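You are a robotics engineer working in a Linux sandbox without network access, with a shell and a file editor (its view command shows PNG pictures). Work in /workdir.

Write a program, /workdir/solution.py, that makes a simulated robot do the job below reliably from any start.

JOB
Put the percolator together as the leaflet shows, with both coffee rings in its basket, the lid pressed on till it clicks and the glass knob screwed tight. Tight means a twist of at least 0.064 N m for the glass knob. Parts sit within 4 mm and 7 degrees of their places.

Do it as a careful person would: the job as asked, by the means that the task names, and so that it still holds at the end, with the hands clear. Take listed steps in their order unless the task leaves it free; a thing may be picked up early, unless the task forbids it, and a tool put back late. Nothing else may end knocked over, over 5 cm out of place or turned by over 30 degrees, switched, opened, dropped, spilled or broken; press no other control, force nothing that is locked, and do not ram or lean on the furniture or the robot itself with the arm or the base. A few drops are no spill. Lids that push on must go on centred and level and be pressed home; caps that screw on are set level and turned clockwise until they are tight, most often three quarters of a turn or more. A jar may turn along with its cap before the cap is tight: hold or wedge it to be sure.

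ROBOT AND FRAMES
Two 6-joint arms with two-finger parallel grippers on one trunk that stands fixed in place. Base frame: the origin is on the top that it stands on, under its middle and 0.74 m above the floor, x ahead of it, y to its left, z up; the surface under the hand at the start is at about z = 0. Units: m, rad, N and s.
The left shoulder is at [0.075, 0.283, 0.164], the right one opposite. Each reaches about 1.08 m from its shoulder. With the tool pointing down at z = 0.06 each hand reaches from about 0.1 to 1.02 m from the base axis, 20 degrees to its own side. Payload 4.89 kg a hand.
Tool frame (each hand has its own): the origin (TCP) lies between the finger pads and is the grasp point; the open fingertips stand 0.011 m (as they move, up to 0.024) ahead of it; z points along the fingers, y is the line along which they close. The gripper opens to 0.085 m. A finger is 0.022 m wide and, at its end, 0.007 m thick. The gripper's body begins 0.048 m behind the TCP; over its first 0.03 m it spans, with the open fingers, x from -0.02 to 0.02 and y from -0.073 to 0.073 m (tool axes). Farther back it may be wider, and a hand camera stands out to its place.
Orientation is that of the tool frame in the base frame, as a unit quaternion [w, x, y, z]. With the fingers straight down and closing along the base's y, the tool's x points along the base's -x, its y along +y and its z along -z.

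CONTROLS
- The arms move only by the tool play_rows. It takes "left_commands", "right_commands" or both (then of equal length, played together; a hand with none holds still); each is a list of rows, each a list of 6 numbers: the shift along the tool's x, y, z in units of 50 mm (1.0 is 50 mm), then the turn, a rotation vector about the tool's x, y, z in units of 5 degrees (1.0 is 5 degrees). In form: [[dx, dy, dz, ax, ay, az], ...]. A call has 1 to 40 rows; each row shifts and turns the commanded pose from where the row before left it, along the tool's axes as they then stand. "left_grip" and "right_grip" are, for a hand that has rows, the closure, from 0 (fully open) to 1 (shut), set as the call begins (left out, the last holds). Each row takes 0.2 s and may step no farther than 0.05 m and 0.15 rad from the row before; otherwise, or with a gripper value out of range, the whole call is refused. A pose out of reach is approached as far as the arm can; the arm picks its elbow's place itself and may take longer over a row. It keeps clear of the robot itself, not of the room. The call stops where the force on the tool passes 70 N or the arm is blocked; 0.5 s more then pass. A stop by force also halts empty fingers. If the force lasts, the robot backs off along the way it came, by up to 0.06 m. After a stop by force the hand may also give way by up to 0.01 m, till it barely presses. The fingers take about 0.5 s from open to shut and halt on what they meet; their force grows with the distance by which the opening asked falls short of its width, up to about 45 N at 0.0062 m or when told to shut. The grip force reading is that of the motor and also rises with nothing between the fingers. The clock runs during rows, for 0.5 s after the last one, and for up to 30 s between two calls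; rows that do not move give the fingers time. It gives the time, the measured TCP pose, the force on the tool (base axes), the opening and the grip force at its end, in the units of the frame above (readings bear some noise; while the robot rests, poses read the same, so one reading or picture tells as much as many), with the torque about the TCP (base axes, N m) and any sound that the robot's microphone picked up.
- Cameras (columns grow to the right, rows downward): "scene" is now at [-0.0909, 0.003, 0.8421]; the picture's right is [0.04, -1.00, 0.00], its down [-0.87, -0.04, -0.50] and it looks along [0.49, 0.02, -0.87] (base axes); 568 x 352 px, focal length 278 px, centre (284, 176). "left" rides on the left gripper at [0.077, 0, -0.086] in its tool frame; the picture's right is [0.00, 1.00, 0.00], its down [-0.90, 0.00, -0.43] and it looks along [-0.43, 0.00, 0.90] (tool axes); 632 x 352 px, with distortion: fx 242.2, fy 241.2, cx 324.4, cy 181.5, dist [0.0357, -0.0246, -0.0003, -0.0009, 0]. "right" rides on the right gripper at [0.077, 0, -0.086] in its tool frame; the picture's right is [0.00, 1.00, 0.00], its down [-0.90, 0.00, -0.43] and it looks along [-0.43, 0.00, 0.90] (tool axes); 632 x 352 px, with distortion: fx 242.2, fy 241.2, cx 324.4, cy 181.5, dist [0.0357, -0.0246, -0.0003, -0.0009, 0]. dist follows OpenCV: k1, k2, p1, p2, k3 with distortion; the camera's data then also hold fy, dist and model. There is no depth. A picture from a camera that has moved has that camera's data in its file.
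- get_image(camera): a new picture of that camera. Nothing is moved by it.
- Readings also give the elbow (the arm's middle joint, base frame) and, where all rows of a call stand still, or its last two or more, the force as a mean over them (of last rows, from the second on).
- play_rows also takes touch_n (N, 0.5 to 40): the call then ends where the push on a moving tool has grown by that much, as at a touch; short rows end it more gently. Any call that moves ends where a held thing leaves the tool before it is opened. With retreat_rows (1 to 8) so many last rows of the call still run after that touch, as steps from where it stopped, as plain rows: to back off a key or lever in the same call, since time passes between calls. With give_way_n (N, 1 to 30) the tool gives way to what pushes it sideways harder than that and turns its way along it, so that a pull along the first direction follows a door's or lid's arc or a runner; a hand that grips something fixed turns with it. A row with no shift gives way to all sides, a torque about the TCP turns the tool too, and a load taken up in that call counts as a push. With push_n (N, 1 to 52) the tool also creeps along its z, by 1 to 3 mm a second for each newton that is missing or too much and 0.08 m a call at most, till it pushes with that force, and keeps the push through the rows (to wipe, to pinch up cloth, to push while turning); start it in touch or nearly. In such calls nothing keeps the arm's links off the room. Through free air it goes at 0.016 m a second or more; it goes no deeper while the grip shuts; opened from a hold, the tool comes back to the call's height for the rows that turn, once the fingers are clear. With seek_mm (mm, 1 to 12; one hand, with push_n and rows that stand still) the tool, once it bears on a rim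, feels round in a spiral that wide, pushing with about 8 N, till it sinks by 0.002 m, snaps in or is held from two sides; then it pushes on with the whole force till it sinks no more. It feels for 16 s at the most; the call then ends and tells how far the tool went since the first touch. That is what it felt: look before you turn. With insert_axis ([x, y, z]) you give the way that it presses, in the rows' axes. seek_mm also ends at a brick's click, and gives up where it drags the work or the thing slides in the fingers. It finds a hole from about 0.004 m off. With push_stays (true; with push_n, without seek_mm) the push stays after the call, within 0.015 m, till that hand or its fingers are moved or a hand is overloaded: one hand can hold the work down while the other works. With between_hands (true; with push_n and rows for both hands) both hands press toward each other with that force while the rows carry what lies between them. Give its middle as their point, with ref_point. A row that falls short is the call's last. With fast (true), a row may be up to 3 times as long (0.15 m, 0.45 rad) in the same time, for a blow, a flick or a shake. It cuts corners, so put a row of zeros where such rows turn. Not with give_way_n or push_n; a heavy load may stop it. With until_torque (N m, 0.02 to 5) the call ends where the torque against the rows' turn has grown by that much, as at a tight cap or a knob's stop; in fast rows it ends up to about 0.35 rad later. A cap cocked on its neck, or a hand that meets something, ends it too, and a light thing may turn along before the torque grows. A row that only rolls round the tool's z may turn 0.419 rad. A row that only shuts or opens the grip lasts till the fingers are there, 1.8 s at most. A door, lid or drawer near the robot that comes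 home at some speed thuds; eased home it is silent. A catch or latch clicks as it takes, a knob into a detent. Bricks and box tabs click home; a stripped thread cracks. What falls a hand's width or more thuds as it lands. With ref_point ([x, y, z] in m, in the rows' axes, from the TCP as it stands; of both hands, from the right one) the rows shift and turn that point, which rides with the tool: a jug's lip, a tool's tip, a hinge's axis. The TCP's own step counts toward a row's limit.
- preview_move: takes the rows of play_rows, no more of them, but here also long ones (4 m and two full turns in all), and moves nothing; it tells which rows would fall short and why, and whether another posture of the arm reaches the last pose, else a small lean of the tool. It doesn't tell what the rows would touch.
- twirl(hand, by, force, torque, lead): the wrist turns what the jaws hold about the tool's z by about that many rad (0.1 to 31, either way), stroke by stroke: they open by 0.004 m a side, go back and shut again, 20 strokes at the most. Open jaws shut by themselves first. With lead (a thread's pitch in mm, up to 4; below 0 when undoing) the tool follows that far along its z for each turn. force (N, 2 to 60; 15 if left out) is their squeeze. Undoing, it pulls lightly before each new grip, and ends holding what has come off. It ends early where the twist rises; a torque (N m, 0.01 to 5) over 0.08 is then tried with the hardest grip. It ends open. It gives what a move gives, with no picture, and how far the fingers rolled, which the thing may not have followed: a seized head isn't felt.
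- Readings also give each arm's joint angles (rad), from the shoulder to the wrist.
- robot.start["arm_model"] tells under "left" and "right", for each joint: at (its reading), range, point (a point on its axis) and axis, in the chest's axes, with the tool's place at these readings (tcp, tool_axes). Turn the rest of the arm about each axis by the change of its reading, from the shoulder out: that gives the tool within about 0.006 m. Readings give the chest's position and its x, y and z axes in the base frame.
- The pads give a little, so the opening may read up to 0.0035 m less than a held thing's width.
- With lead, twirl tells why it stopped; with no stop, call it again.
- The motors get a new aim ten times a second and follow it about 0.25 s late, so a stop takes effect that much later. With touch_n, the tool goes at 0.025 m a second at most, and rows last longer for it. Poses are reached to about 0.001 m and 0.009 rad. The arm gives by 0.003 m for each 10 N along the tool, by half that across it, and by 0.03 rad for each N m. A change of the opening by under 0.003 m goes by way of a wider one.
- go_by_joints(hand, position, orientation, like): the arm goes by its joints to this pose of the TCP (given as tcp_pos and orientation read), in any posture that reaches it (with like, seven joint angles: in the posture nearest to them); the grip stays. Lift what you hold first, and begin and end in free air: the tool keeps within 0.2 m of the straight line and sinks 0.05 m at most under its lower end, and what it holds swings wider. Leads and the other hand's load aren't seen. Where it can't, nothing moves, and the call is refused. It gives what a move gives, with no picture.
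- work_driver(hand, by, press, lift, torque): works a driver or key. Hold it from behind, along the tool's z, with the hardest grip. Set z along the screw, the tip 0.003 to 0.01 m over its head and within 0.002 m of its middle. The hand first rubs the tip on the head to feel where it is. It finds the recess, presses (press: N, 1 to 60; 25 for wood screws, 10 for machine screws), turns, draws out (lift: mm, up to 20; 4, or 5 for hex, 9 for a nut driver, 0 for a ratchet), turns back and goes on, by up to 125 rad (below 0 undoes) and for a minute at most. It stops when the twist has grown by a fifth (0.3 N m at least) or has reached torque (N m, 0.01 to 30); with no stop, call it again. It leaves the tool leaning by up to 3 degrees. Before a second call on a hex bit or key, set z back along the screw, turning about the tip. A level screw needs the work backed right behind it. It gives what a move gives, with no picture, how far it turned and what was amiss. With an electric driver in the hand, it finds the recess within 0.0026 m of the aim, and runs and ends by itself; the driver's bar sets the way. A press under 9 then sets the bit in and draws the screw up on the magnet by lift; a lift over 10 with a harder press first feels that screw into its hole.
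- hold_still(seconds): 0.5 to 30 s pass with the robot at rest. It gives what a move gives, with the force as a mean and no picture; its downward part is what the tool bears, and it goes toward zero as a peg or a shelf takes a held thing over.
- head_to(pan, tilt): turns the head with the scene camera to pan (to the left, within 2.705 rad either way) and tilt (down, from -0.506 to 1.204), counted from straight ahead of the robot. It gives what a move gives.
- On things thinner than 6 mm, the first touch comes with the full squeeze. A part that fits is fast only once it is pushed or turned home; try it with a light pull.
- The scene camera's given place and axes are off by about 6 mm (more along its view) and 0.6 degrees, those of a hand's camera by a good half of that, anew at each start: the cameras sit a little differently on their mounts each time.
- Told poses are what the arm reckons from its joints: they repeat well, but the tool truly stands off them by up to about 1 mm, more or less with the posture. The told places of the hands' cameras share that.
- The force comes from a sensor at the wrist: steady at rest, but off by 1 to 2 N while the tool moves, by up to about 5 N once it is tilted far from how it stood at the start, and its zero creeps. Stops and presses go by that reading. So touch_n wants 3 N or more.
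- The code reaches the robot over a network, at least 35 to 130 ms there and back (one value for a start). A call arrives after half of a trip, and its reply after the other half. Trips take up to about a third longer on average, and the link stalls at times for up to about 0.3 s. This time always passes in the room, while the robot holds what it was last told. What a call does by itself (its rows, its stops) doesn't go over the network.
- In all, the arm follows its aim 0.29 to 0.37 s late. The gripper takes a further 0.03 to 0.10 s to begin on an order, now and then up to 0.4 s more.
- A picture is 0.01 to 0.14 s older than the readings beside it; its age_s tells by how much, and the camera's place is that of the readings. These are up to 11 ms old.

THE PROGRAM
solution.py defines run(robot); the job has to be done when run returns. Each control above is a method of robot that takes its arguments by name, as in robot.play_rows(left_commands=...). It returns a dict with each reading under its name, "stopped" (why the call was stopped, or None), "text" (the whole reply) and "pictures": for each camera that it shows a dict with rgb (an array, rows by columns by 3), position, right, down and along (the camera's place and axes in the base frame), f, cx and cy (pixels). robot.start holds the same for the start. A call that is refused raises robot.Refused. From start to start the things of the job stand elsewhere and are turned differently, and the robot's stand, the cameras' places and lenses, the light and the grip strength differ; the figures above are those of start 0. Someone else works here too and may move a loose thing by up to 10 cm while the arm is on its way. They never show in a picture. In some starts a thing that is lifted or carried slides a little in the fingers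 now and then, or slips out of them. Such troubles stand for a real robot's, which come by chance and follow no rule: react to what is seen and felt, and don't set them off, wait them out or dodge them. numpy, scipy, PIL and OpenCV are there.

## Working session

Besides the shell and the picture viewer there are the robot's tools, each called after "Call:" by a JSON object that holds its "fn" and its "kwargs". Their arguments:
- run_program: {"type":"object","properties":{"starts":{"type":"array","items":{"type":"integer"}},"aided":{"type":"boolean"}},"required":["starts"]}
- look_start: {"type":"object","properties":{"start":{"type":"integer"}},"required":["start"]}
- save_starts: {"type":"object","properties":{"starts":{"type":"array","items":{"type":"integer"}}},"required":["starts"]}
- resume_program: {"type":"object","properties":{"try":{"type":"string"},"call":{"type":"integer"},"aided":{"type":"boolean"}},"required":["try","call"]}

Start 0 reads:
t: 0.0
left_tcp_pos: [0.6635, 0.3513, 0.3083]
left_orientation: [0.0, 0.0, 1.0, 0.0]
left_ft_force: [0.0, 0.0, 0.0]
left_wrist_torque: [0.0, 0.0, 0.0]
left_opening: 0.085
left_grasp_force: 0.1
left_joint angles: [-0.11, 0.241, 0.0, 1.398, 1.639, 1.571, -0.11]
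left_elbow: [0.162, 0.424, 0.5769]
right_tcp_pos: [0.5451, -0.1333, 0.3399]
right_orientation: [0.0, 0.0, 1.0, 0.0]
right_ft_force: [0.0, 0.0, 0.0]
right_wrist_torque: [0.0, 0.0, 0.0]
right_opening: 0.085
right_grasp_force: 0.1
right_joint angles: [0.293, 0.131, 0.0, 1.449, 1.58, 1.571, 0.295]
right_elbow: [0.1112, -0.3969, 0.585]
chest position: [0.0, 0.0, 0.164]
chest axes: [[1.0, 0.0, 0.0], [0.0, 1.0, 0.0], [0.0, 0.0, 1.0]]
head pan, tilt: [0.044, 1.052]
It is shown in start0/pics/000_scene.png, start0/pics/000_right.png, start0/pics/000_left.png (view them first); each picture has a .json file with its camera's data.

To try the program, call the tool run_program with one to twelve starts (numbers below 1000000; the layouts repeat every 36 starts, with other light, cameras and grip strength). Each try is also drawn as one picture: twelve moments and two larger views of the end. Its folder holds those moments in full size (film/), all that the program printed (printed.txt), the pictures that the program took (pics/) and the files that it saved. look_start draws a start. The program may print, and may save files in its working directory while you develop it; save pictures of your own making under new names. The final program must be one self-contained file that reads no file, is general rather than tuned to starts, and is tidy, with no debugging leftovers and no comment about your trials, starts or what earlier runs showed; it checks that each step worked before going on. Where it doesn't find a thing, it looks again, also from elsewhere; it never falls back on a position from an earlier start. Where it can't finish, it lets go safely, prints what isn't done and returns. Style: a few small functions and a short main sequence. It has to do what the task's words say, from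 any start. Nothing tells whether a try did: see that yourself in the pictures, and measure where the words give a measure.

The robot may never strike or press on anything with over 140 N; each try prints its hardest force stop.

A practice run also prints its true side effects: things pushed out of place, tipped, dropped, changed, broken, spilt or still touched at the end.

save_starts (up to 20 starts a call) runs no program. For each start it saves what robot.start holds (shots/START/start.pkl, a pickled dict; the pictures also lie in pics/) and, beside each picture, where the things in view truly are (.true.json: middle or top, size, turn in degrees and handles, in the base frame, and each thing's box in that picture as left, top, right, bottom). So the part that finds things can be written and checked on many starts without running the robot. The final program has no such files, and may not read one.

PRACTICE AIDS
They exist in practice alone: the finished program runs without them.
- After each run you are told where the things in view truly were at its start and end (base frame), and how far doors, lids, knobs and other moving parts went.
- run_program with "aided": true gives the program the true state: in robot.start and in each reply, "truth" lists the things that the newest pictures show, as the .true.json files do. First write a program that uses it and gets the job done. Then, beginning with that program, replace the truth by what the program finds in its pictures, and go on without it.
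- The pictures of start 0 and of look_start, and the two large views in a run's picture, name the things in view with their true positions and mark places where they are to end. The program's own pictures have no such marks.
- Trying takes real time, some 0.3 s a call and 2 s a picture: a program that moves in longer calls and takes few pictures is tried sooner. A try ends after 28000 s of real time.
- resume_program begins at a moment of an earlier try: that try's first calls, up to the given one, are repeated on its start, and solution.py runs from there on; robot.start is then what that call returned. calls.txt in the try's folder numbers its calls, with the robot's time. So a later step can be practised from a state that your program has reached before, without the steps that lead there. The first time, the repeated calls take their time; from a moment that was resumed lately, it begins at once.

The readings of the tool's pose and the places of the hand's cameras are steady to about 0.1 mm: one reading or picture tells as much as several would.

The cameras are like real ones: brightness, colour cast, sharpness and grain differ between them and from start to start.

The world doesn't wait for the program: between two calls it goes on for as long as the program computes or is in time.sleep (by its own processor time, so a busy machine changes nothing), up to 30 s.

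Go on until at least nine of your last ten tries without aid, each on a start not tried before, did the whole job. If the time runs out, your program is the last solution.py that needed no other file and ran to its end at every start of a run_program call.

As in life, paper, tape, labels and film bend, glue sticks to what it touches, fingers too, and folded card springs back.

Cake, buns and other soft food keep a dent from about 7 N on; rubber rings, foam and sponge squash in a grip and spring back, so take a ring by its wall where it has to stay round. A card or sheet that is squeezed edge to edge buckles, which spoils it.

```bash
cd /workdir; ls -laR . | head -60; cat start0/pics/*.json; nproc; python3 -V; pip list 2>/dev/null
```

```text
.:
total 16
drwxr-xr-x  4 agent agent 4096 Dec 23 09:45 .
drwxr-xr-x 22 root  root  4096 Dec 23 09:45 ..
drwxr-xr-x  2 agent agent 4096 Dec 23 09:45 pics
drwxr-xr-x  3 agent agent 4096 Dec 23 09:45 start0

./pics:
total 8
drwxr-xr-x 2 agent agent 4096 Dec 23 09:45 .
drwxr-xr-x 4 agent agent 4096 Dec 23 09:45 ..

./start0:
total 12
drwxr-xr-x 3 agent agent 4096 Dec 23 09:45 .
drwxr-xr-x 4 agent agent 4096 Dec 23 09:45 ..
drwxr-xr-x 2 agent agent 4096 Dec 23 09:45 pics

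./start0/pics:
total 900
drwxr-xr-x 2 agent agent   4096 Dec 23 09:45 .
drwxr-xr-x 3 agent agent   4096 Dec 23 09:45 ..
-rw-r--r-- 1 agent agent    276 Jan  1  1970 000_left.json
-rw-r--r-- 1 agent agent 242451 Jan  1  1970 000_left.png
-rw-r--r-- 1 agent agent    276 Jan  1  1970 000_right.json
-rw-r--r-- 1 agent agent 354358 Jan  1  1970 000_right.png
-rw-r--r-- 1 agent agent    198 Jan  1  1970 000_scene.json
-rw-r--r-- 1 agent agent 298407 Jan  1  1970 000_scene.png
{"position": [0.587, 0.3521, 0.3944], "right": [-0.0014, 1.0, -0.0008], "down": [0.9028, 0.0016, 0.4299], "along": [0.4299, -0.0001, -0.9028], "f": 242.2, "cx": 324.4, "cy": 181.5, "fy": 241.2, "dist": [0.0357, -0.0246, -0.0003, -0.0009, 0], "model": "radial", "age_s": 0.047}{"position": [0.4671, -0.1329, 0.4258], "right": [-0.0013, 1.0, 0.0001], "down": [0.9027, 0.0012, 0.4304], "along": [0.4304, 0.0007, -0.9027], "f": 242.2, "cx": 324.4, "cy": 181.5, "fy": 241.2, "dist": [0.0357, -0.0246, -0.0003, -0.0009, 0], "model": "radial", "age_s": 0.039}{"position": [-0.0909, 0.003, 0.8421], "right": [0.0433, -0.9991, 0.0], "down": [-0.8679, -0.0376, -0.4953], "along": [0.4948, 0.0214, -0.8687], "f": 277.6, "cx": 284.0, "cy": 176.0, "age_s": 0.047}2
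Python 3.13.15
```

View /workdir/start0/pics/000_scene.png

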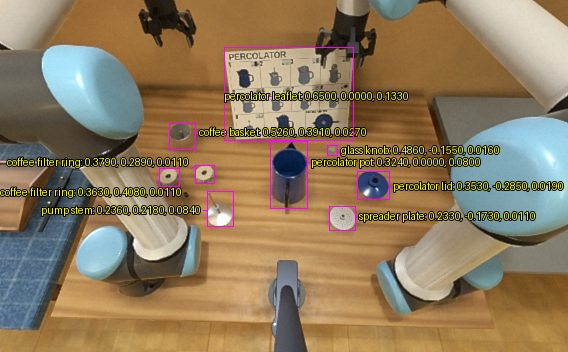

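View /workdir/start0/pics/000_right.png

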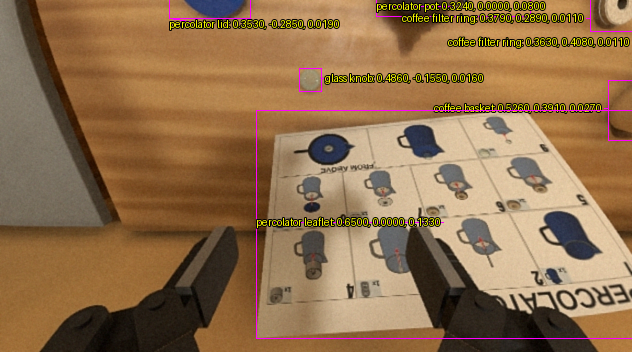

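View /workdir/start0/pics/000_left.png

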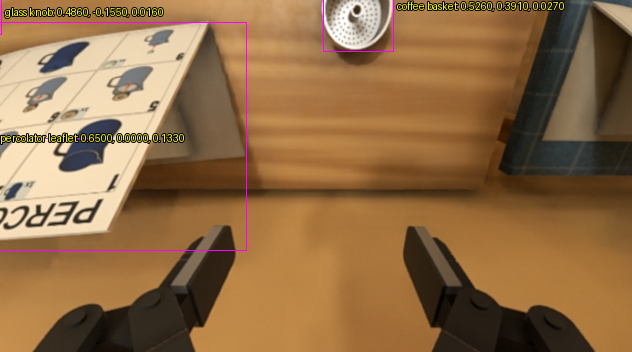

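Call:
{"fn": "save_starts", "kwargs": {"starts": [0,1,2,3,4,5,6,7,8,9,10,11,12,13,14,15,16,17,18,19]}}

```text
shots/0: start.pkl, pics/000_scene.true.json, pics/000_right.true.json, pics/000_left.true.json
shots/1: start.pkl, pics/000_scene.true.json, pics/000_right.true.json, pics/000_left.true.json
shots/2: start.pkl, pics/000_scene.true.json, pics/000_right.true.json, pics/000_left.true.json
shots/3: start.pkl, pics/000_scene.true.json, pics/000_right.true.json, pics/000_left.true.json
shots/4: start.pkl, pics/000_scene.true.json, pics/000_right.true.json, pics/000_left.true.json
shots/5: start.pkl, pics/000_scene.true.json, pics/000_right.true.json, pics/000_left.true.json
shots/6: start.pkl, pics/000_scene.true.json, pics/000_right.true.json, pics/000_left.true.json
shots/7: start.pkl, pics/000_scene.true.json, pics/000_right.true.json, pics/000_left.true.json
shots/8: start.pkl, pics/000_scene.true.json, pics/000_right.true.json, pics/000_left.true.json
shots/9: start.pkl, pics/000_scene.true.json, pics/000_right.true.json, pics/000_left.true.json
shots/10: start.pkl, pics/000_scene.true.json, pics/000_right.true.json, pics/000_left.true.json
shots/11: start.pkl, pics/000_scene.true.json, pics/000_right.true.json, pics/000_left.true.json
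shots/12: start.pkl, pics/000_scene.true.json, pics/000_right.true.json, pics/000_left.true.json
shots/13: start.pkl, pics/000_scene.true.json, pics/000_right.true.json, pics/000_left.true.json
shots/14: start.pkl, pics/000_scene.true.json, pics/000_right.true.json, pics/000_left.true.json
shots/15: start.pkl, pics/000_scene.true.json, pics/000_right.true.json, pics/000_left.true.json
shots/16: start.pkl, pics/000_scene.true.json, pics/000_right.true.json, pics/000_left.true.json
shots/17: start.pkl, pics/000_scene.true.json, pics/000_right.true.json, pics/000_left.true.json
shots/18: start.pkl, pics/000_scene.true.json, pics/000_right.true.json, pics/000_left.true.json
shots/19: start.pkl, pics/000_scene.true.json, pics/000_right.true.json, pics/000_left.true.json
```

Call:
{"fn": "look_start", "kwargs": {"start": 1}}

```text
t: 0.0
left_tcp_pos: [0.4866, 0.4572, 0.3848]
left_orientation: [0.0, 0.0, 1.0, 0.0]
left_ft_force: [0.0, 0.0, 0.0]
left_wrist_torque: [0.0, 0.0, 0.0]
left_opening: 0.0851
left_grasp_force: 0.1
left_joint angles: [-0.405, -0.195, 0.0, 1.648, 1.452, 1.571, -0.405]
left_elbow: [-0.013, 0.381, 0.5811]
right_tcp_pos: [0.5611, -0.0185, 0.3314]
right_orientation: [0.001, -0.001, 1.0, 0.0]
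right_ft_force: [0.0, 0.0, 0.0]
right_wrist_torque: [0.0, 0.0, 0.0]
right_opening: 0.0851
right_grasp_force: 0.0
right_joint angles: [0.464, 0.325, 0.0, 1.23, 1.557, 1.571, 0.464]
right_elbow: [0.1779, -0.353, 0.5671]
chest position: [-0.0001, -0.0, 0.164]
chest axes: [[1.0, 0.0004, 0.0], [-0.0004, 1.0, 0.0], [0.0, 0.0, 1.0]]
head pan, tilt: [0.07, 1.096]
pictures: runs/002_start1/pics/000_scene.png, runs/002_start1/pics/000_right.png, runs/002_start1/pics/000_left.png
```

```bash
cd /workdir; ls shots/0 shots/0/pics; cat shots/0/pics/000_scene.true.json; echo; python3 -c "
import pickle,pprint
d=pickle.load(open('shots/0/start.pkl','rb'))
for k,v in d.items():
    if k=='pictures':
        for c,p in v.items(): print(c,{a:(b if a!='rgb' else b.shape) for a,b in p.items()})
    else: print(k, repr(v))
import numpy,scipy,cv2,PIL
print(numpy.__version__,scipy.__version__,cv2.__version__,PIL.__version__)
"; free -g
```

```text
shots/0:
pics
start.pkl

shots/0/pics:
000_left.json
000_left.png
000_left.true.json
000_right.json
000_right.png
000_right.true.json
000_scene.json
000_scene.png
000_scene.true.json
{"time_s": 0.0, "things": [{"name": "percolator pot", "centre": [0.324, 0.0, 0.08], "size": [0.188, 0.125, 0.16], "yaw": 176.0, "tilt": 0, "foot_top_z": [0.0, 0.16], "box": [270, 141, 307, 208]}, {"name": "pump stem", "centre": [0.236, 0.218, 0.084], "size": [0.08, 0.08, 0.168], "yaw": -51.0, "tilt": 0, "foot_top_z": [0.0, 0.168], "box": [207, 191, 233, 226]}, {"name": "coffee basket", "centre": [0.526, 0.391, 0.027], "size": [0.079, 0.079, 0.054], "yaw": 126.0, "tilt": 0, "foot_top_z": [0.0, 0.054], "box": [169, 123, 195, 149]}, {"name": "coffee filter ring", "centre": [0.379, 0.289, 0.011], "size": [0.06, 0.057, 0.022], "yaw": -6.0, "tilt": 0, "foot_top_z": [0.0, 0.022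], "box": [195, 165, 214, 183]}, {"name": "coffee filter ring", "centre": [0.363, 0.408, 0.011], "size": [0.06, 0.057, 0.022], "yaw": 131.0, "tilt": 0, "foot_top_z": [0.0, 0.022], "box": [159, 168, 179, 186]}, {"name": "spreader plate", "centre": [0.233, -0.173, 0.011], "size": [0.08, 0.08, 0.022], "yaw": 100.0, "tilt": 0, "foot_top_z": [0.0, 0.022], "box": [329, 206, 355, 230]}, {"name": "percolator lid", "centre": [0.353, -0.285, 0.019], "size": [0.103, 0.103, 0.038], "yaw": -84.0, "tilt": 0, "foot_top_z": [0.0, 0.038], "box": [357, 171, 389, 199]}, {"name": "glass knob", "centre": [0.486, -0.155, 0.016], "size": [0.032, 0.032, 0.032], "yaw": -150.0, "tilt": 0, "foot_top_z": [0.0, 0.033], "box": [327, 145, 337, 155]}, {"name": "percolator leaflet", "centre": [0.65, 0.0, 0.133], "size": [0.42, 0.193, 0.265], "yaw": -84.0, "tilt": 0, "foot_top_z": [0.0, 0.265], "box": [224, 47, 353, 140]}]}
stopped None
text 't: 0.0\nleft_tcp_pos: [0.6635, 0.3513, 0.3083]\nleft_orientation: [0.0, 0.0, 1.0, 0.0]\nleft_ft_force: [0.0, 0.0, 0.0]\nleft_wrist_torque: [0.0, 0.0, 0.0]\nleft_opening: 0.085\nleft_grasp_force: 0.1\nleft_joint angles: [-0.11, 0.241, 0.0, 1.398, 1.639, 1.571, -0.11]\nleft_elbow: [0.162, 0.424, 0.5769]\nright_tcp_pos: [0.5451, -0.1333, 0.3399]\nright_orientation: [0.0, 0.0, 1.0, 0.0]\nright_ft_force: [0.0, 0.0, 0.0]\nright_wrist_torque: [0.0, 0.0, 0.0]\nright_opening: 0.085\nright_grasp_force: 0.1\nright_joint angles: [0.293, 0.131, 0.0, 1.449, 1.58, 1.571, 0.295]\nright_elbow: [0.1112, -0.3969, 0.585]\nchest position: [0.0, 0.0, 0.164]\nchest axes: [[1.0, 0.0, 0.0], [0.0, 1.0, 0.0], [0.0, 0.0, 1.0]]\nhead pan, tilt: [0.044, 1.052]'
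t 0.0
left_tcp_pos [0.6635, 0.3513, 0.3083]
left_orientation [0.0, 0.0, 1.0, 0.0]
left_ft_force [0.0, 0.0, 0.0]
left_wrist_torque [0.0, 0.0, 0.0]
left_opening 0.085
left_grasp_force 0.1
left_joint angles [-0.11, 0.241, 0.0, 1.398, 1.639, 1.571, -0.11]
left_elbow [0.162, 0.424, 0.5769]
right_tcp_pos [0.5451, -0.1333, 0.3399]
right_orientation [0.0, 0.0, 1.0, 0.0]
right_ft_force [0.0, 0.0, 0.0]
right_wrist_torque [0.0, 0.0, 0.0]
right_opening 0.085
right_grasp_force 0.1
right_joint angles [0.293, 0.131, 0.0, 1.449, 1.58, 1.571, 0.295]
right_elbow [0.1112, -0.3969, 0.585]
chest position [0.0, 0.0, 0.164]
chest axes [[1.0, 0.0, 0.0], [0.0, 1.0, 0.0], [0.0, 0.0, 1.0]]
head pan, tilt [0.044, 1.052]
scene {'position': array([-0.0909,  0.003 ,  0.8421]), 'right': array([ 0.0433, -0.9991,  0.    ]), 'down': array([-0.8679, -0.0376, -0.4953]), 'along': array([ 0.4948,  0.0214, -0.8687]), 'f': 277.6, 'cx': 284.0, 'cy': 176.0, 'age_s': 0.047, 'rgb': (352, 568, 3)}
right {'position': array([ 0.4671, -0.1329,  0.4258]), 'right': array([-1.3e-03,  1.0e+00,  1.0e-04]), 'down': array([0.9027, 0.0012, 0.4304]), 'along': array([ 4.304e-01,  7.000e-04, -9.027e-01]), 'f': 242.2, 'cx': 324.4, 'cy': 181.5, 'fy': 241.2, 'dist': array([ 0.0357, -0.0246, -0.0003, -0.0009,  0.    ]), 'model': 'radial', 'age_s': 0.039, 'rgb': (352, 632, 3)}
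left {'position': array([0.587 , 0.3521, 0.3944]), 'right': array([-1.4e-03,  1.0e+00, -8.0e-04]), 'down': array([0.9028, 0.0016, 0.4299]), 'along': array([ 4.299e-01, -1.000e-04, -9.028e-01]), 'f': 242.2, 'cx': 324.4, 'cy': 181.5, 'fy': 241.2, 'dist': array([ 0.0357, -0.0246, -0.0003, -0.0009,  0.    ]), 'model': 'radial', 'age_s': 0.047, 'rgb': (352, 632, 3)}
arm_model {'left': {'at': [-0.10926, 0.24086, 0.0, 1.39749, 1.63817, 1.5701, -0.10961], 'range': [[-2.96706, 2.96706], [-1.65806, 1.95477], [0.0, 0.0], [0.03491, 2.86234], [-1.15192, 4.76475], [-2.96706, 2.96706], [-3.05433, 3.05433]], 'point': [[0.06, 0.42, 0.0], [0.0751, 0.2828, 0.0], [0.0751, 0.2828, 0.0], [0.1615, 0.4241, 0.4128], [0.5503, 0.4668, 0.3863], [0.5642, 0.3405, 0.3863], [0.6636, 0.3514, 0.2863]], 'axis': [[0.0, 0.0, -1.0], [-0.1091, 0.994, 0.0], [0.0, 0.0, 0.0], [-0.1091, 0.994, 0.0], [0.1091, -0.994, 0.0], [0.994, 0.1091, -0.0002], [0.0001, 0.0007, 1.0]], 'slides': [False, False, False, False, False, False, False], 'tcp': [0.6635, 0.3513, 0.1443], 'tool_axes': [[-1.0, 0.0002, 0.0001], [0.0002, 1.0, -0.0007], [-0.0001, -0.0007, -1.0]]}, 'right': {'at': [0.29391, 0.13038, 0.0, 1.44932, 1.57987, 1.57115, 0.29426], 'range': [[-2.96706, 2.96706], [-1.65806, 1.95477], [0.0, 0.0], [0.03491, 2.86234], [-1.15192, 4.76475], [-2.96706, 2.96706], [-3.05433, 3.05433]], 'point': [[0.06, -0.42, 0.0], [0.02, -0.2879, 0.0], [0.02, -0.2879, 0.0], [0.1108, -0.3973, 0.4214], [0.486, -0.2838, 0.418], [0.4492, -0.1622, 0.418], [0.545, -0.1333, 0.318]], 'axis': [[0.0, 0.0, 1.0], [-0.2896, 0.9571, 0.0], [0.0, 0.0, 0.0], [-0.2896, 0.9571, 0.0], [0.2896, -0.9571, 0.0], [-0.9571, -0.2896, -0.0002], [0.0003, -0.0002, -1.0]], 'slides': [False, False, False, False, False, False, False], 'tcp': [0.545, -0.1333, 0.1759], 'tool_axes':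 [[-1.0, 0.0004, -0.0003], [0.0004, 1.0, -0.0002], [0.0003, -0.0002, -1.0]]}}
2.3.5 1.16.1 4.12.0 12.3.0
               total        used        free      shared  buff/cache   available
Mem:               3           0           3           0           0           3
Swap:              0           0           0
```

View /workdir/runs/002_start1/pics/000_scene.png

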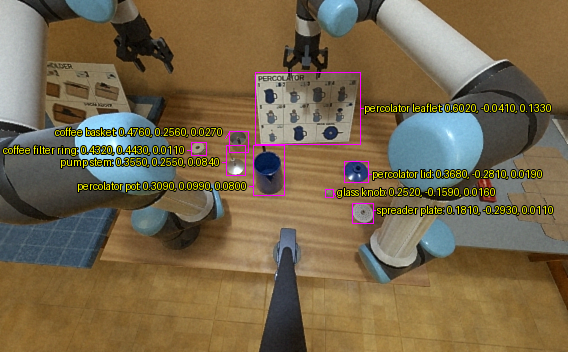

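Call:
{"fn": "save_starts", "kwargs": {"starts": [20,21,22,23,24,25,26,27,28,29,30,31,32,33,34,35]}}

```text
shots/20: start.pkl, pics/000_scene.true.json, pics/000_right.true.json, pics/000_left.true.json
shots/21: start.pkl, pics/000_scene.true.json, pics/000_right.true.json, pics/000_left.true.json
shots/22: start.pkl, pics/000_scene.true.json, pics/000_right.true.json, pics/000_left.true.json
shots/23: start.pkl, pics/000_scene.true.json, pics/000_right.true.json, pics/000_left.true.json
shots/24: start.pkl, pics/000_scene.true.json, pics/000_right.true.json, pics/000_left.true.json
shots/25: start.pkl, pics/000_scene.true.json, pics/000_right.true.json, pics/000_left.true.json
shots/26: start.pkl, pics/000_scene.true.json, pics/000_right.true.json, pics/000_left.true.json
shots/27: start.pkl, pics/000_scene.true.json, pics/000_right.true.json, pics/000_left.true.json
shots/28: start.pkl, pics/000_scene.true.json, pics/000_right.true.json, pics/000_left.true.json
shots/29: start.pkl, pics/000_scene.true.json, pics/000_right.true.json, pics/000_left.true.json
shots/30: start.pkl, pics/000_scene.true.json, pics/000_right.true.json, pics/000_left.true.json
shots/31: start.pkl, pics/000_scene.true.json, pics/000_right.true.json, pics/000_left.true.json
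shots/32: start.pkl, pics/000_scene.true.json, pics/000_right.true.json, pics/000_left.true.json
shots/33: start.pkl, pics/000_scene.true.json, pics/000_right.true.json, pics/000_left.true.json
shots/34: start.pkl, pics/000_scene.true.json, pics/000_right.true.json, pics/000_left.true.json
shots/35: start.pkl, pics/000_scene.true.json, pics/000_right.true.json, pics/000_left.true.json
```

```bash
cd /workdir; mkdir -p dev; cat > dev/ov.py <<'E'
import pickle,json,numpy as np,cv2
for s in range(36):
    d=pickle.load(open(f'shots/{s}/start.pkl','rb'))
    T={}
    for c in ('scene','left','right'):
        for t in json.load(open(f'shots/{s}/pics/000_{c}.true.json'))['things']:
            T[(t['name'],tuple(t['centre']))]=t
    print(s,'L',d['left_tcp_pos'],'R',d['right_tcp_pos'],d['head pan, tilt'], d['pictures']['scene']['position'], d['pictures']['scene']['f'],d['pictures']['left']['f'],d['pictures']['left']['rgb'].shape)
    for t in T.values(): print('    ',t['name'],t['centre'],t['size'],t['yaw'],t['tilt'])
for k in range(3):
    ims=[pickle.load(open(f'shots/{s}/start.pkl','rb'))['pictures']['scene']['rgb'] for s in range(12*k,12*k+12)]
    ims=[cv2.resize(i,(568,352)) for i in ims]
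    m=np.vstack([np.hstack(ims[3*r:3*r+3]) for r in range(4)])
    cv2.imwrite(f'dev/m{k}.png',m[...,::-1])
E
python3 dev/ov.py > dev/ov.txt; head -130 dev/ov.txt
```

```text
0 L [0.6635, 0.3513, 0.3083] R [0.5451, -0.1333, 0.3399] [0.044, 1.052] [-0.0909  0.003   0.8421] 277.6 242.2 (352, 632, 3)
     percolator pot [0.324, 0.0, 0.08] [0.188, 0.125, 0.16] 176.0 0
     pump stem [0.236, 0.218, 0.084] [0.08, 0.08, 0.168] -51.0 0
     coffee basket [0.526, 0.391, 0.027] [0.079, 0.079, 0.054] 126.0 0
     coffee filter ring [0.379, 0.289, 0.011] [0.06, 0.057, 0.022] -6.0 0
     coffee filter ring [0.363, 0.408, 0.011] [0.06, 0.057, 0.022] 131.0 0
     spreader plate [0.233, -0.173, 0.011] [0.08, 0.08, 0.022] 100.0 0
     percolator lid [0.353, -0.285, 0.019] [0.103, 0.103, 0.038] -84.0 0
     glass knob [0.486, -0.155, 0.016] [0.032, 0.032, 0.032] -150.0 0
     percolator leaflet [0.65, 0.0, 0.133] [0.42, 0.193, 0.265] -84.0 0
1 L [0.4866, 0.4572, 0.3848] R [0.5611, -0.0185, 0.3314] [0.07, 1.096] [-0.0941  0.0046  0.8392] 211.5 242.2 (352, 632, 3)
     percolator pot [0.309, 0.099, 0.08] [0.188, 0.125, 0.16] 16.0 0
     pump stem [0.355, 0.255, 0.084] [0.08, 0.08, 0.168] 175.0 0
     basket spring [0.254, 0.422, 0.01] [0.013, 0.013, 0.02] 63.0 0
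     coffee basket [0.476, 0.256, 0.027] [0.079, 0.079, 0.054] 22.0 0
     coffee filter ring [0.432, 0.443, 0.011] [0.06, 0.057, 0.022] 1.0 0
     spreader plate [0.181, -0.293, 0.011] [0.08, 0.08, 0.022] 67.0 0
     percolator lid [0.368, -0.281, 0.019] [0.103, 0.103, 0.038] 122.0 0
     glass knob [0.252, -0.159, 0.016] [0.032, 0.032, 0.032] -173.0 0
     percolator leaflet [0.602, -0.041, 0.133] [0.42, 0.193, 0.265] -84.0 0
2 L [0.4645, 0.6565, 0.3868] R [0.3859, 0.0406, 0.3491] [0.234, 1.157] [-0.1003  0.0143  0.8353] 250.6 242.2 (352, 632, 3)
     percolator pot [0.317, 0.057, 0.08] [0.188, 0.125, 0.16] 15.0 0
     pump stem [0.327, 0.212, 0.084] [0.08, 0.08, 0.168] -165.0 0
     basket spring [0.413, 0.363, 0.01] [0.013, 0.013, 0.02] 135.0 0
     coffee basket [0.374, 0.496, 0.027] [0.079, 0.079, 0.054] 157.0 0
     coffee filter ring [0.342, 0.334, 0.011] [0.06, 0.057, 0.022] 50.0 0
     coffee filter ring [0.25, 0.313, 0.011] [0.06, 0.057, 0.022] 175.0 0
     spreader plate [0.121, 0.175, 0.011] [0.08, 0.08, 0.022] 163.0 0
     percolator lid [0.153, -0.203, 0.019] [0.103, 0.103, 0.038] -126.0 0
     glass knob [0.173, 0.005, 0.016] [0.032, 0.032, 0.032] -61.0 0
     percolator leaflet [0.599, 0.19, 0.133] [0.42, 0.193, 0.265] -91.0 0
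     holder leaflet [0.549, 0.97, 0.133] [0.42, 0.193, 0.265] -90.0 0
3 L [0.5436, 0.1371, 0.3031] R [0.5366, -0.4059, 0.405] [0.11, 1.154] [-0.0988  0.0067  0.8355] 285.0 242.2 (352, 632, 3)
     percolator pot [0.226, -0.046, 0.08] [0.188, 0.125, 0.16] 179.0 0
     pump stem [0.121, 0.159, 0.084] [0.08, 0.08, 0.168] 125.0 0
     basket spring [0.394, 0.185, 0.01] [0.013, 0.013, 0.02] -38.0 0
     coffee basket [0.341, 0.291, 0.027] [0.079, 0.079, 0.054] -91.0 0
     coffee filter ring [0.457, -0.013, 0.011] [0.06, 0.057, 0.022] 179.0 0
     coffee filter ring [0.2, 0.361, 0.011] [0.06, 0.057, 0.022] -138.0 0
     spreader plate [0.295, -0.231, 0.011] [0.08, 0.08, 0.022] -55.0 0
     percolator lid [0.443, -0.237, 0.019] [0.103, 0.103, 0.038] 158.0 0
     glass knob [0.194, -0.226, 0.016] [0.032, 0.032, 0.032] 117.0 0
     percolator leaflet [0.648, 0.04, 0.133] [0.42, 0.193, 0.265] -86.0 0
4 L [0.5551, 0.2112, 0.3388] R [0.5035, -0.2475, 0.3954] [0.131, 1.161] [-0.0994  0.0079  0.8351] 214.7 242.2 (352, 632, 3)
     percolator pot [0.294, -0.053, 0.08] [0.188, 0.125, 0.16] -158.0 0
     pump stem [0.307, 0.196, 0.084] [0.08, 0.08, 0.168] -51.0 0
     basket spring [0.388, 0.07, 0.01] [0.013, 0.013, 0.02] -89.0 0
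     coffee basket [0.431, 0.157, 0.027] [0.079, 0.079, 0.054] 90.0 0
     coffee filter ring [0.304, 0.327, 0.011] [0.06, 0.057, 0.022] -117.0 0
     coffee filter ring [0.112, 0.171, 0.011] [0.06, 0.057, 0.022] -6.0 0
     spreader plate [0.249, -0.266, 0.011] [0.08, 0.08, 0.022] 33.0 0
     percolator lid [0.412, -0.302, 0.019] [0.103, 0.103, 0.038] 49.0 0
     glass knob [0.083, -0.188, 0.016] [0.032, 0.032, 0.032] -175.0 0
     percolator leaflet [0.67, -0.088, 0.133] [0.42, 0.193, 0.265] -91.0 0
5 L [0.5594, 0.0402, 0.3786] R [0.4775, -0.4565, 0.3184] [-0.239, 1.107] [-0.0966 -0.0154  0.8385] 245.7 242.2 (352, 632, 3)
     percolator pot [0.176, -0.119, 0.08] [0.188, 0.125, 0.16] -159.0 0
     pump stem [0.434, 0.001, 0.084] [0.08, 0.08, 0.168] -149.0 0
     basket spring [0.429, 0.313, 0.01] [0.013, 0.013, 0.02] -138.0 0
     coffee basket [0.295, 0.152, 0.027] [0.079, 0.079, 0.054] -118.0 0
     coffee filter ring [0.38, -0.162, 0.011] [0.06, 0.057, 0.022] -77.0 0
     coffee filter ring [0.093, 0.262, 0.011] [0.06, 0.057, 0.022] 124.0 0
     spreader plate [0.227, -0.293, 0.011] [0.08, 0.08, 0.022] 2.0 0
     percolator lid [0.367, -0.456, 0.019] [0.103, 0.103, 0.038] -129.0 0
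     glass knob [0.417, -0.288, 0.016] [0.032, 0.032, 0.032] 117.0 0
     percolator leaflet [0.619, -0.035, 0.133] [0.42, 0.193, 0.265] -94.0 0
6 L [0.4652, 0.0938, 0.3926] R [0.5575, -0.4258, 0.337] [0.124, 1.108] [-0.0953  0.0081  0.8384] 244.9 242.2 (352, 632, 3)
     percolator pot [0.253, -0.017, 0.08] [0.188, 0.125, 0.16] -165.0 0
     pump stem [0.191, 0.235, 0.084] [0.08, 0.08, 0.168] 117.0 0
     basket spring [0.407, 0.032, 0.01] [0.013, 0.013, 0.02] 63.0 0
     coffee basket [0.348, 0.288, 0.027] [0.079, 0.079, 0.054] 100.0 0
     coffee filter ring [0.489, 0.112, 0.011] [0.06, 0.057, 0.022] -157.0 0
     coffee filter ring [0.227, 0.474, 0.011] [0.06, 0.057, 0.022] -22.0 0
     spreader plate [0.314, -0.265, 0.011] [0.08, 0.08, 0.022] -172.0 0
     percolator lid [0.45, -0.059, 0.019] [0.103, 0.103, 0.038] 22.0 0
     glass knob [0.463, -0.251, 0.016] [0.032, 0.032, 0.032] 45.0 0
     percolator leaflet [0.648, 0.012, 0.133] [0.42, 0.193, 0.265] -89.0 0
7 L [0.5605, 0.0129, 0.3115] R [0.4639, -0.5396, 0.3306] [0.11, 1.108] [-0.0953  0.0071  0.8384] 221.5 242.2 (352, 632, 3)
     percolator pot [0.326, 0.044, 0.08] [0.188, 0.125, 0.16] 3.0 0
     pump stem [0.071, 0.185, 0.084] [0.08, 0.08, 0.168] -58.0 0
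     coffee basket [0.33, 0.382, 0.027] [0.079, 0.079, 0.054] -122.0 0
     coffee filter ring [0.402, -0.142, 0.011] [0.06, 0.057, 0.022] -27.0 0
     coffee filter ring [0.291, 0.236, 0.011] [0.06, 0.057, 0.022] 175.0 0
     spreader plate [0.185, -0.265, 0.011] [0.08, 0.08, 0.022] 160.0 0
     percolator lid [0.353, -0.311, 0.019] [0.103, 0.103, 0.038] 108.0 0
     glass knob [0.259, -0.446, 0.016] [0.032, 0.032, 0.032] -67.0 0
     percolator leaflet [0.605, 0.049, 0.133] [0.42, 0.193, 0.265] -90.0 0
8 L [0.5851, 0.2402, 0.3588] R [0.585, -0.295, 0.3507] [0.143, 1.133] [-0.0974  0.009   0.8368] 227.8 242.2 (352, 632, 3)
     percolator pot [0.294, -0.042, 0.08] [0.188, 0.125, 0.16] 132.0 0
     pump stem [0.296, 0.151, 0.084] [0.08, 0.08, 0.168] 92.0 0
     basket spring [0.356, 0.223, 0.01] [0.013, 0.013, 0.02] 155.0 0
     coffee basket [0.218, 0.389, 0.027] [0.079, 0.079, 0.054] -135.0 0
     coffee filter ring [0.43, 0.16, 0.011] [0.06, 0.057, 0.022] -34.0 0
     coffee filter ring [0.129, 0.156, 0.011] [0.06, 0.057, 0.022] 159.0 0
     spreader plate [0.262, -0.239, 0.011] [0.08, 0.08, 0.022] -118.0 0
     percolator lid [0.417, -0.39, 0.019] [0.103, 0.103, 0.038] -41.0 0
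     glass knob [0.372, -0.215, 0.016] [0.032, 0.032, 0.032] -120.0 0
     percolator leaflet [0.652, -0.046, 0.133] [0.42, 0.193, 0.265] -88.0 0
9 L [0.2937, 0.7632, 0.3347] R [0.3819, 0.0694, 0.3876] [0.325, 1.162] [-0.1022  0.0195  0.835 ] 214.2 242.2 (352, 632, 3)
     percolator pot [0.214, 0.092, 0.08] [0.188, 0.125, 0.16] 28.0 0
     pump stem [0.013, 0.147, 0.084] [0.08, 0.08, 0.168] 17.0 0
     basket spring [0.268, 0.436, 0.01] [0.013, 0.013, 0.02] -151.0 0
     coffee basket [0.405, 0.351, 0.027] [0.079, 0.079, 0.054] -47.0 0
     coffee filter ring [0.246, 0.341, 0.011] [0.06, 0.057, 0.022] -109.0 0
     coffee filter ring [0.245, 0.525, 0.011] [0.06, 0.057, 0.022] -32.0 0
     spreader plate [0.154, -0.112, 0.011] [0.08, 0.08, 0.022] 99.0 0
     percolator lid [0.261, -0.3, 0.019] [0.103, 0.103, 0.038] -48.0 0
     glass knob [0.355, -0.079, 0.016] [0.032, 0.032, 0.032] -178.0 0
     iron bar [0.25, 0.815, 0.012] [0.272, 0.024, 0.024] -2.0 0
     percolator leaflet [0.605, 0.127, 0.133] [0.42, 0.193, 0.265] -92.0 0
     napkin holder [0.235, 0.995, 0.026] [0.246, 0.246, 0.052] -90.0 0
     holder leaflet [0.549, 0.97, 0.133] [0.42, 0.193, 0.265] -90.0 0
10 L [0.541, 0.1482, 0.3127] R [0.5455, -0.348, 0.3007] [-0.229, 1.098] [-0.0958 -0.015   0.839 ] 272.4 242.2 (352, 632, 3)
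     percolator pot [0.301, -0.044, 0.08] [0.188, 0.125, 0.16] 6.0 0
     pump stem [0.354, 0.102, 0.084] [0.08, 0.08, 0.168] 56.0 0
     coffee basket [0.476, 0.237, 0.027] [0.079, 0.079, 0.054] 30.0 0
     coffee filter ring [0.277, 0.24, 0.011] [0.06, 0.057, 0.022] -50.0 0
     coffee filter ring [0.115, 0.048, 0.011] [0.06, 0.057, 0.022] -117.0 0
     spreader plate [0.232, -0.273, 0.011] [0.08, 0.08, 0.022] 40.0 0
     percolator lid [0.394, -0.357, 0.019] [0.103, 0.103, 0.038] -153.0 0
     glass knob [0.337, -0.18, 0.016] [0.032, 0.032, 0.032] 109.0 0
     percolator leaflet [0.619, -0.06, 0.133] [0.42, 0.193, 0.265] -94.0 0
11 L [0.5377, 0.1612, 0.3293] R [0.5136, -0.2259, 0.3666] [0.218, 1.169] [-0.1009  0.0132  0.8346] 259.1 242.2 (352, 632, 3)
     percolator pot [0.376, -0.069, 0.08] [0.188, 0.125, 0.16] -166.0 0
     pump stem [0.183, 0.114, 0.084] [0.08, 0.08, 0.168] 7.0 0
     basket spring [0.482, 0.109, 0.01] [0.013, 0.013, 0.02] 13.0 0
     coffee basket [0.386, 0.153, 0.027] [0.079, 0.079, 0.054] -32.0 0
     coffee filter ring [0.071, 0.166, 0.011] [0.06, 0.057, 0.022] 121.0 0
     coffee filter ring [0.328, 0.347, 0.011] [0.06, 0.057, 0.022] 114.0 0
     spreader plate [0.127, -0.056, 0.011] [0.08, 0.08, 0.022] 132.0 0
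     percolator lid [0.122, -0.226, 0.019] [0.103, 0.103, 0.038] -111.0 0
```

View /workdir/dev/m0.png

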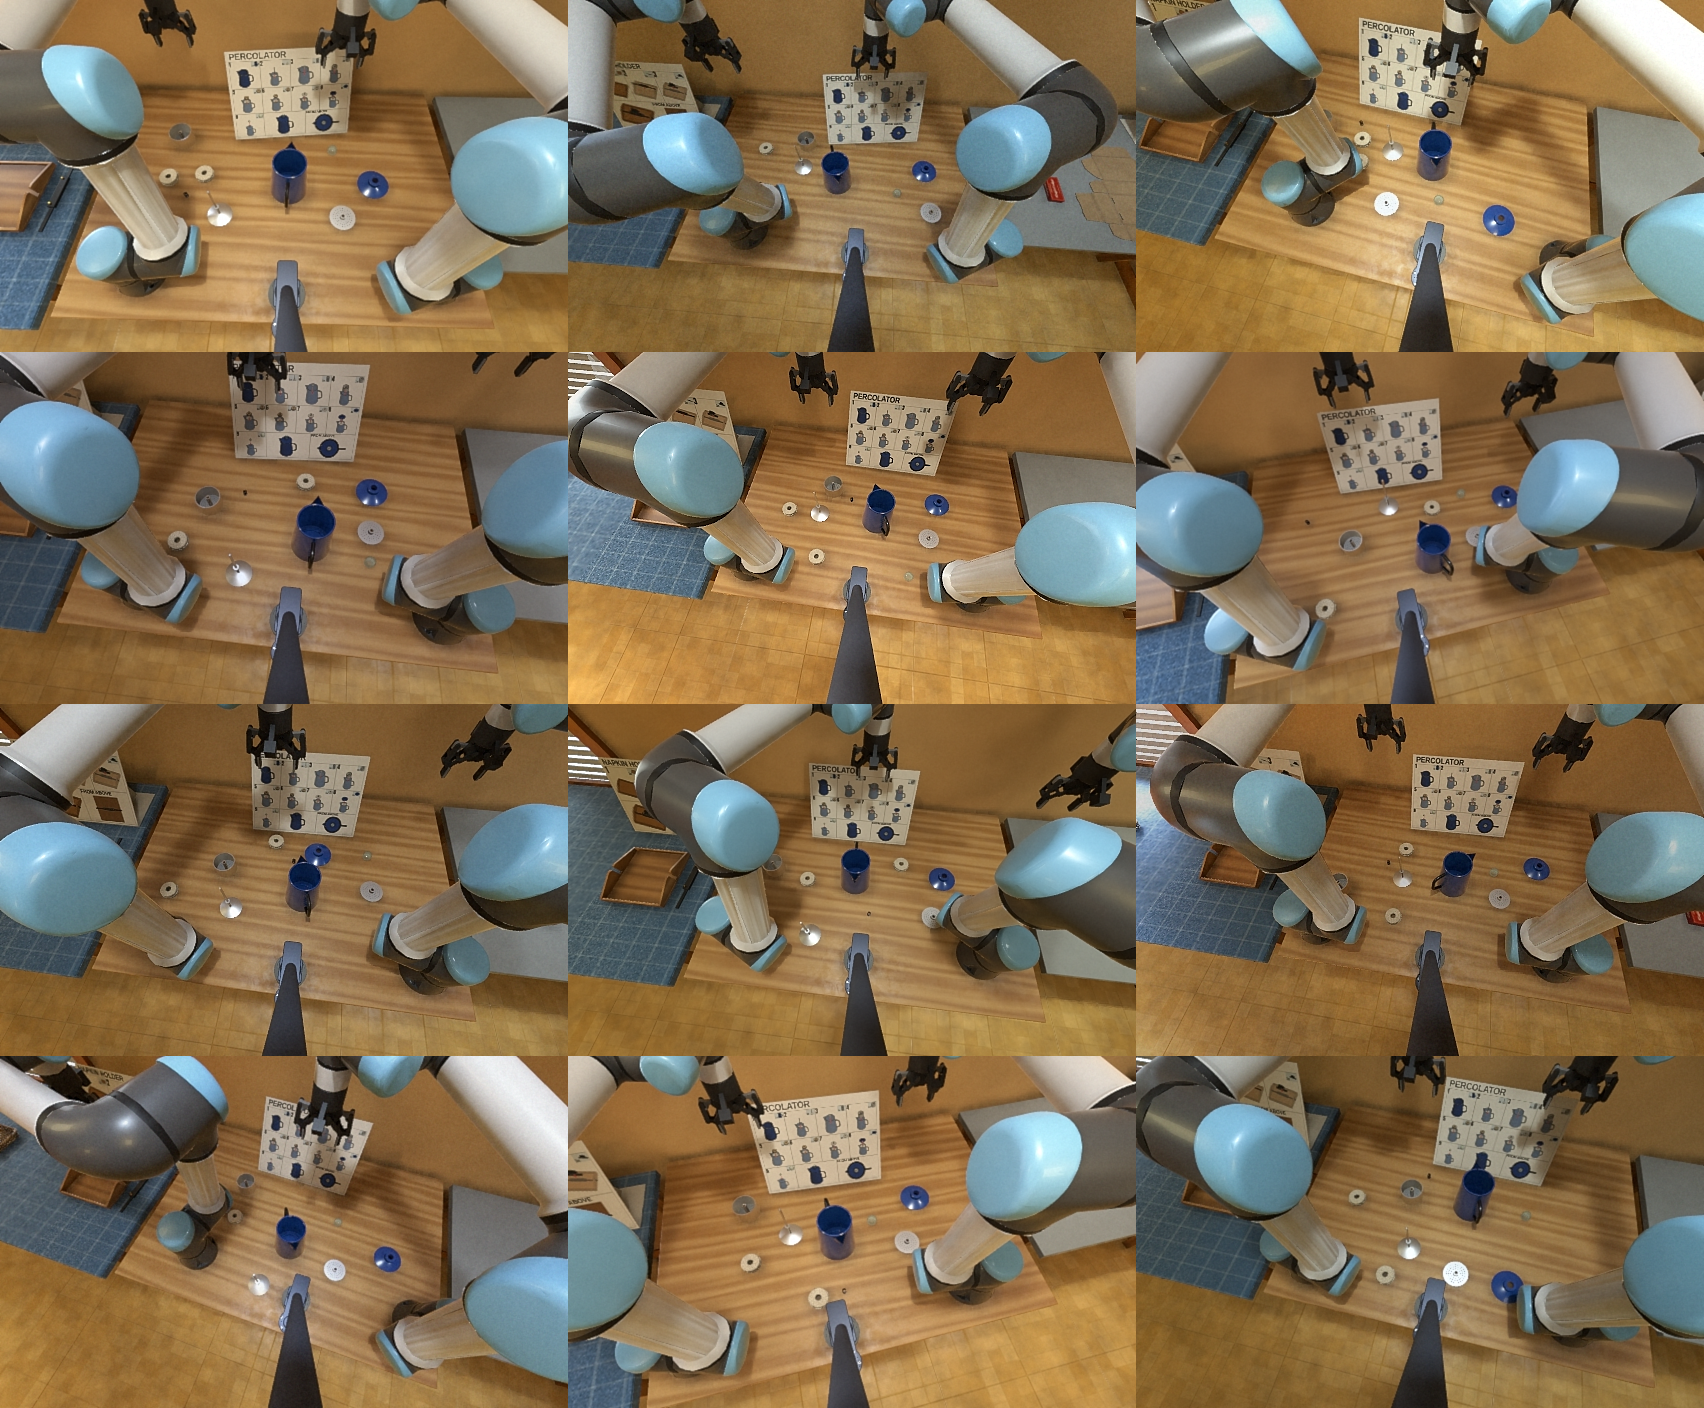

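```bash
cd /workdir; cat > dev/ov2.py <<'E'
import pickle,json,numpy as np,cv2,collections
A=collections.defaultdict(list)
for s in range(36):
    d=pickle.load(open(f'shots/{s}/start.pkl','rb'))
    T={}
    for c in ('scene','left','right'):
        for t in json.load(open(f'shots/{s}/pics/000_{c}.true.json'))['things']:
            T[(t['name'],tuple(t['centre']))]=t
    for t in T.values(): A[t['name']].append((s,*t['centre'],t['yaw'],*t['size'],t['tilt']))
    A['L'].append((s,*d['left_tcp_pos'],0,0,0,0,0));A['R'].append((s,*d['right_tcp_pos'],0,0,0,0,0))
np.set_printoptions(precision=3,suppress=True,linewidth=200)
for k,v in A.items():
    v=np.array(v); print(k,len(v),'\n  ',v[:,1:].min(0),'\n  ',v[:,1:].max(0))
print(np.array(A['percolator pot'])[:,[0,1,2,4]].tolist())
print(np.array(A['percolator leaflet'])[:,[0,1,2,4]].tolist())
im=np.full((900,1400,3),255,np.uint8)
col={'percolator pot':(200,0,0),'pump stem':(0,0,255),'basket spring':(0,0,0),'coffee basket':(0,160,0),'coffee filter ring':(0,140,255),'spreader plate':(200,0,200),'percolator lid':(255,160,0),'glass knob':(128,128,128),'percolator leaflet':(0,200,200)}
P=lambda x,y:(int(700-y*1000),int(750-x*1000))
for k,c in col.items():
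    for v in A[k]: cv2.circle(im,P(v[1],v[2]),6,c,-1)
for i,(k,c) in enumerate(col.items()): cv2.putText(im,k,(10,20+20*i),0,0.6,c,2)
for p in ((0,0),(0.06,0.42),(0.06,-0.42)): cv2.circle(im,P(*p),40,(0,0,0),2)
cv2.imwrite('dev/lay.png',im)
E
python3 dev/ov2.py
```

```text
percolator pot 36 
   [   0.135   -0.13     0.08  -172.       0.188    0.125    0.16     0.   ] 
   [  0.392   0.099   0.08  179.      0.188   0.125   0.16    0.   ]
pump stem 36 
   [  -0.004   -0.023    0.084 -175.       0.08     0.08     0.168    0.   ] 
   [  0.466   0.352   0.085 175.      0.08    0.08    0.168   1.   ]
coffee basket 36 
   [   0.081    0.022    0.027 -179.       0.079    0.079    0.054    0.   ] 
   [  0.526   0.496   0.027 172.      0.079   0.079   0.054   0.   ]
coffee filter ring 71 
   [   0.071   -0.162    0.011 -175.       0.06     0.057    0.022    0.   ] 
   [  0.552   0.525   0.011 179.      0.06    0.057   0.022   0.   ]
spreader plate 34 
   [   0.105   -0.402    0.011 -178.       0.08     0.08     0.022    0.   ] 
   [  0.458   0.175   0.011 166.      0.08    0.08    0.022   0.   ]
percolator lid 35 
   [   0.075   -0.456    0.019 -173.       0.103    0.103    0.038    0.   ] 
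   [  0.565   0.005   0.019 177.      0.103   0.103   0.038   0.   ]
glass knob 33 
   [   0.052   -0.446    0.016 -178.       0.032    0.032    0.032    0.   ] 
   [  0.507   0.005   0.016 168.      0.032   0.032   0.032   0.   ]
percolator leaflet 36 
   [   0.531   -0.172    0.133 -105.       0.42     0.193    0.265    0.   ] 
   [  0.67    0.19    0.133 -81.      0.42    0.193   0.265   0.   ]
L 36 
   [ 0.294 -0.006  0.272  0.     0.     0.     0.     0.   ] 
   [0.663 0.763 0.408 0.    0.    0.    0.    0.   ]
R 36 
   [ 0.327 -0.54   0.168  0.     0.     0.     0.     0.   ] 
   [0.645 0.069 0.405 0.    0.    0.    0.    0.   ]
basket spring 21 
   [   0.254   -0.127    0.01  -179.       0.013    0.013    0.02     0.   ] 
   [  0.523   0.436   0.01  173.      0.013   0.013   0.02    0.   ]
holder leaflet 2 
   [  0.549   0.97    0.133 -90.      0.42    0.193   0.265   0.   ] 
   [  0.549   0.97    0.133 -90.      0.42    0.193   0.265   0.   ]
iron bar 1 
   [ 0.25   0.815  0.012 -2.     0.272  0.024  0.024  0.   ] 
   [ 0.25   0.815  0.012 -2.     0.272  0.024  0.024  0.   ]
napkin holder 1 
   [  0.235   0.995   0.026 -90.      0.246   0.246   0.052   0.   ] 
   [  0.235   0.995   0.026 -90.      0.246   0.246   0.052   0.   ]
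[[0.0, 0.324, 0.0, 176.0], [1.0, 0.309, 0.099, 16.0], [2.0, 0.317, 0.057, 15.0], [3.0, 0.226, -0.046, 179.0], [4.0, 0.294, -0.053, -158.0], [5.0, 0.176, -0.119, -159.0], [6.0, 0.253, -0.017, -165.0], [7.0, 0.326, 0.044, 3.0], [8.0, 0.294, -0.042, 132.0], [9.0, 0.214, 0.092, 28.0], [10.0, 0.301, -0.044, 6.0], [11.0, 0.376, -0.069, -166.0], [12.0, 0.318, -0.056, 136.0], [13.0, 0.174, -0.058, -86.0], [14.0, 0.217, 0.042, 59.0], [15.0, 0.257, -0.02, 161.0], [16.0, 0.183, -0.061, -83.0], [17.0, 0.354, 0.043, -92.0], [18.0, 0.161, -0.034, 86.0], [19.0, 0.162, -0.059, 83.0], [20.0, 0.272, -0.13, -168.0], [21.0, 0.135, -0.125, -89.0], [22.0, 0.304, -0.019, -62.0], [23.0, 0.16, 0.089, -3.0], [24.0, 0.348, 0.074, 167.0], [25.0, 0.344, -0.083, 80.0], [26.0, 0.31, -0.045, -142.0], [27.0, 0.204, -0.036, 109.0], [28.0, 0.362, -0.036, -29.0], [29.0, 0.238, 0.093, 166.0], [30.0, 0.181, -0.026, 163.0], [31.0, 0.228, -0.072, -120.0], [32.0, 0.205, -0.072, 51.0], [33.0, 0.392, -0.032, 158.0], [34.0, 0.242, -0.056, 22.0], [35.0, 0.207, -0.018, -172.0]]
[[0.0, 0.65, 0.0, -84.0], [1.0, 0.602, -0.041, -84.0], [2.0, 0.599, 0.19, -91.0], [3.0, 0.648, 0.04, -86.0], [4.0, 0.67, -0.088, -91.0], [5.0, 0.619, -0.035, -94.0], [6.0, 0.648, 0.012, -89.0], [7.0, 0.605, 0.049, -90.0], [8.0, 0.652, -0.046, -88.0], [9.0, 0.605, 0.127, -92.0], [10.0, 0.619, -0.06, -94.0], [11.0, 0.637, -0.106, -92.0], [12.0, 0.597, -0.033, -105.0], [13.0, 0.651, -0.032, -94.0], [14.0, 0.624, 0.068, -99.0], [15.0, 0.568, 0.103, -92.0], [16.0, 0.596, 0.048, -86.0], [17.0, 0.538, 0.169, -89.0], [18.0, 0.531, 0.103, -93.0], [19.0, 0.617, -0.12, -81.0], [20.0, 0.653, 0.025, -92.0], [21.0, 0.649, -0.002, -91.0], [22.0, 0.578, 0.061, -93.0], [23.0, 0.59, 0.006, -91.0], [24.0, 0.579, 0.021, -89.0], [25.0, 0.564, 0.089, -91.0], [26.0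, 0.602, -0.055, -87.0], [27.0, 0.609, 0.052, -90.0], [28.0, 0.655, -0.085, -90.0], [29.0, 0.631, 0.019, -85.0], [30.0, 0.642, -0.041, -95.0], [31.0, 0.634, 0.011, -88.0], [32.0, 0.625, 0.009, -90.0], [33.0, 0.629, 0.051, -89.0], [34.0, 0.581, -0.172, -91.0], [35.0, 0.627, -0.027, -97.0]]
```

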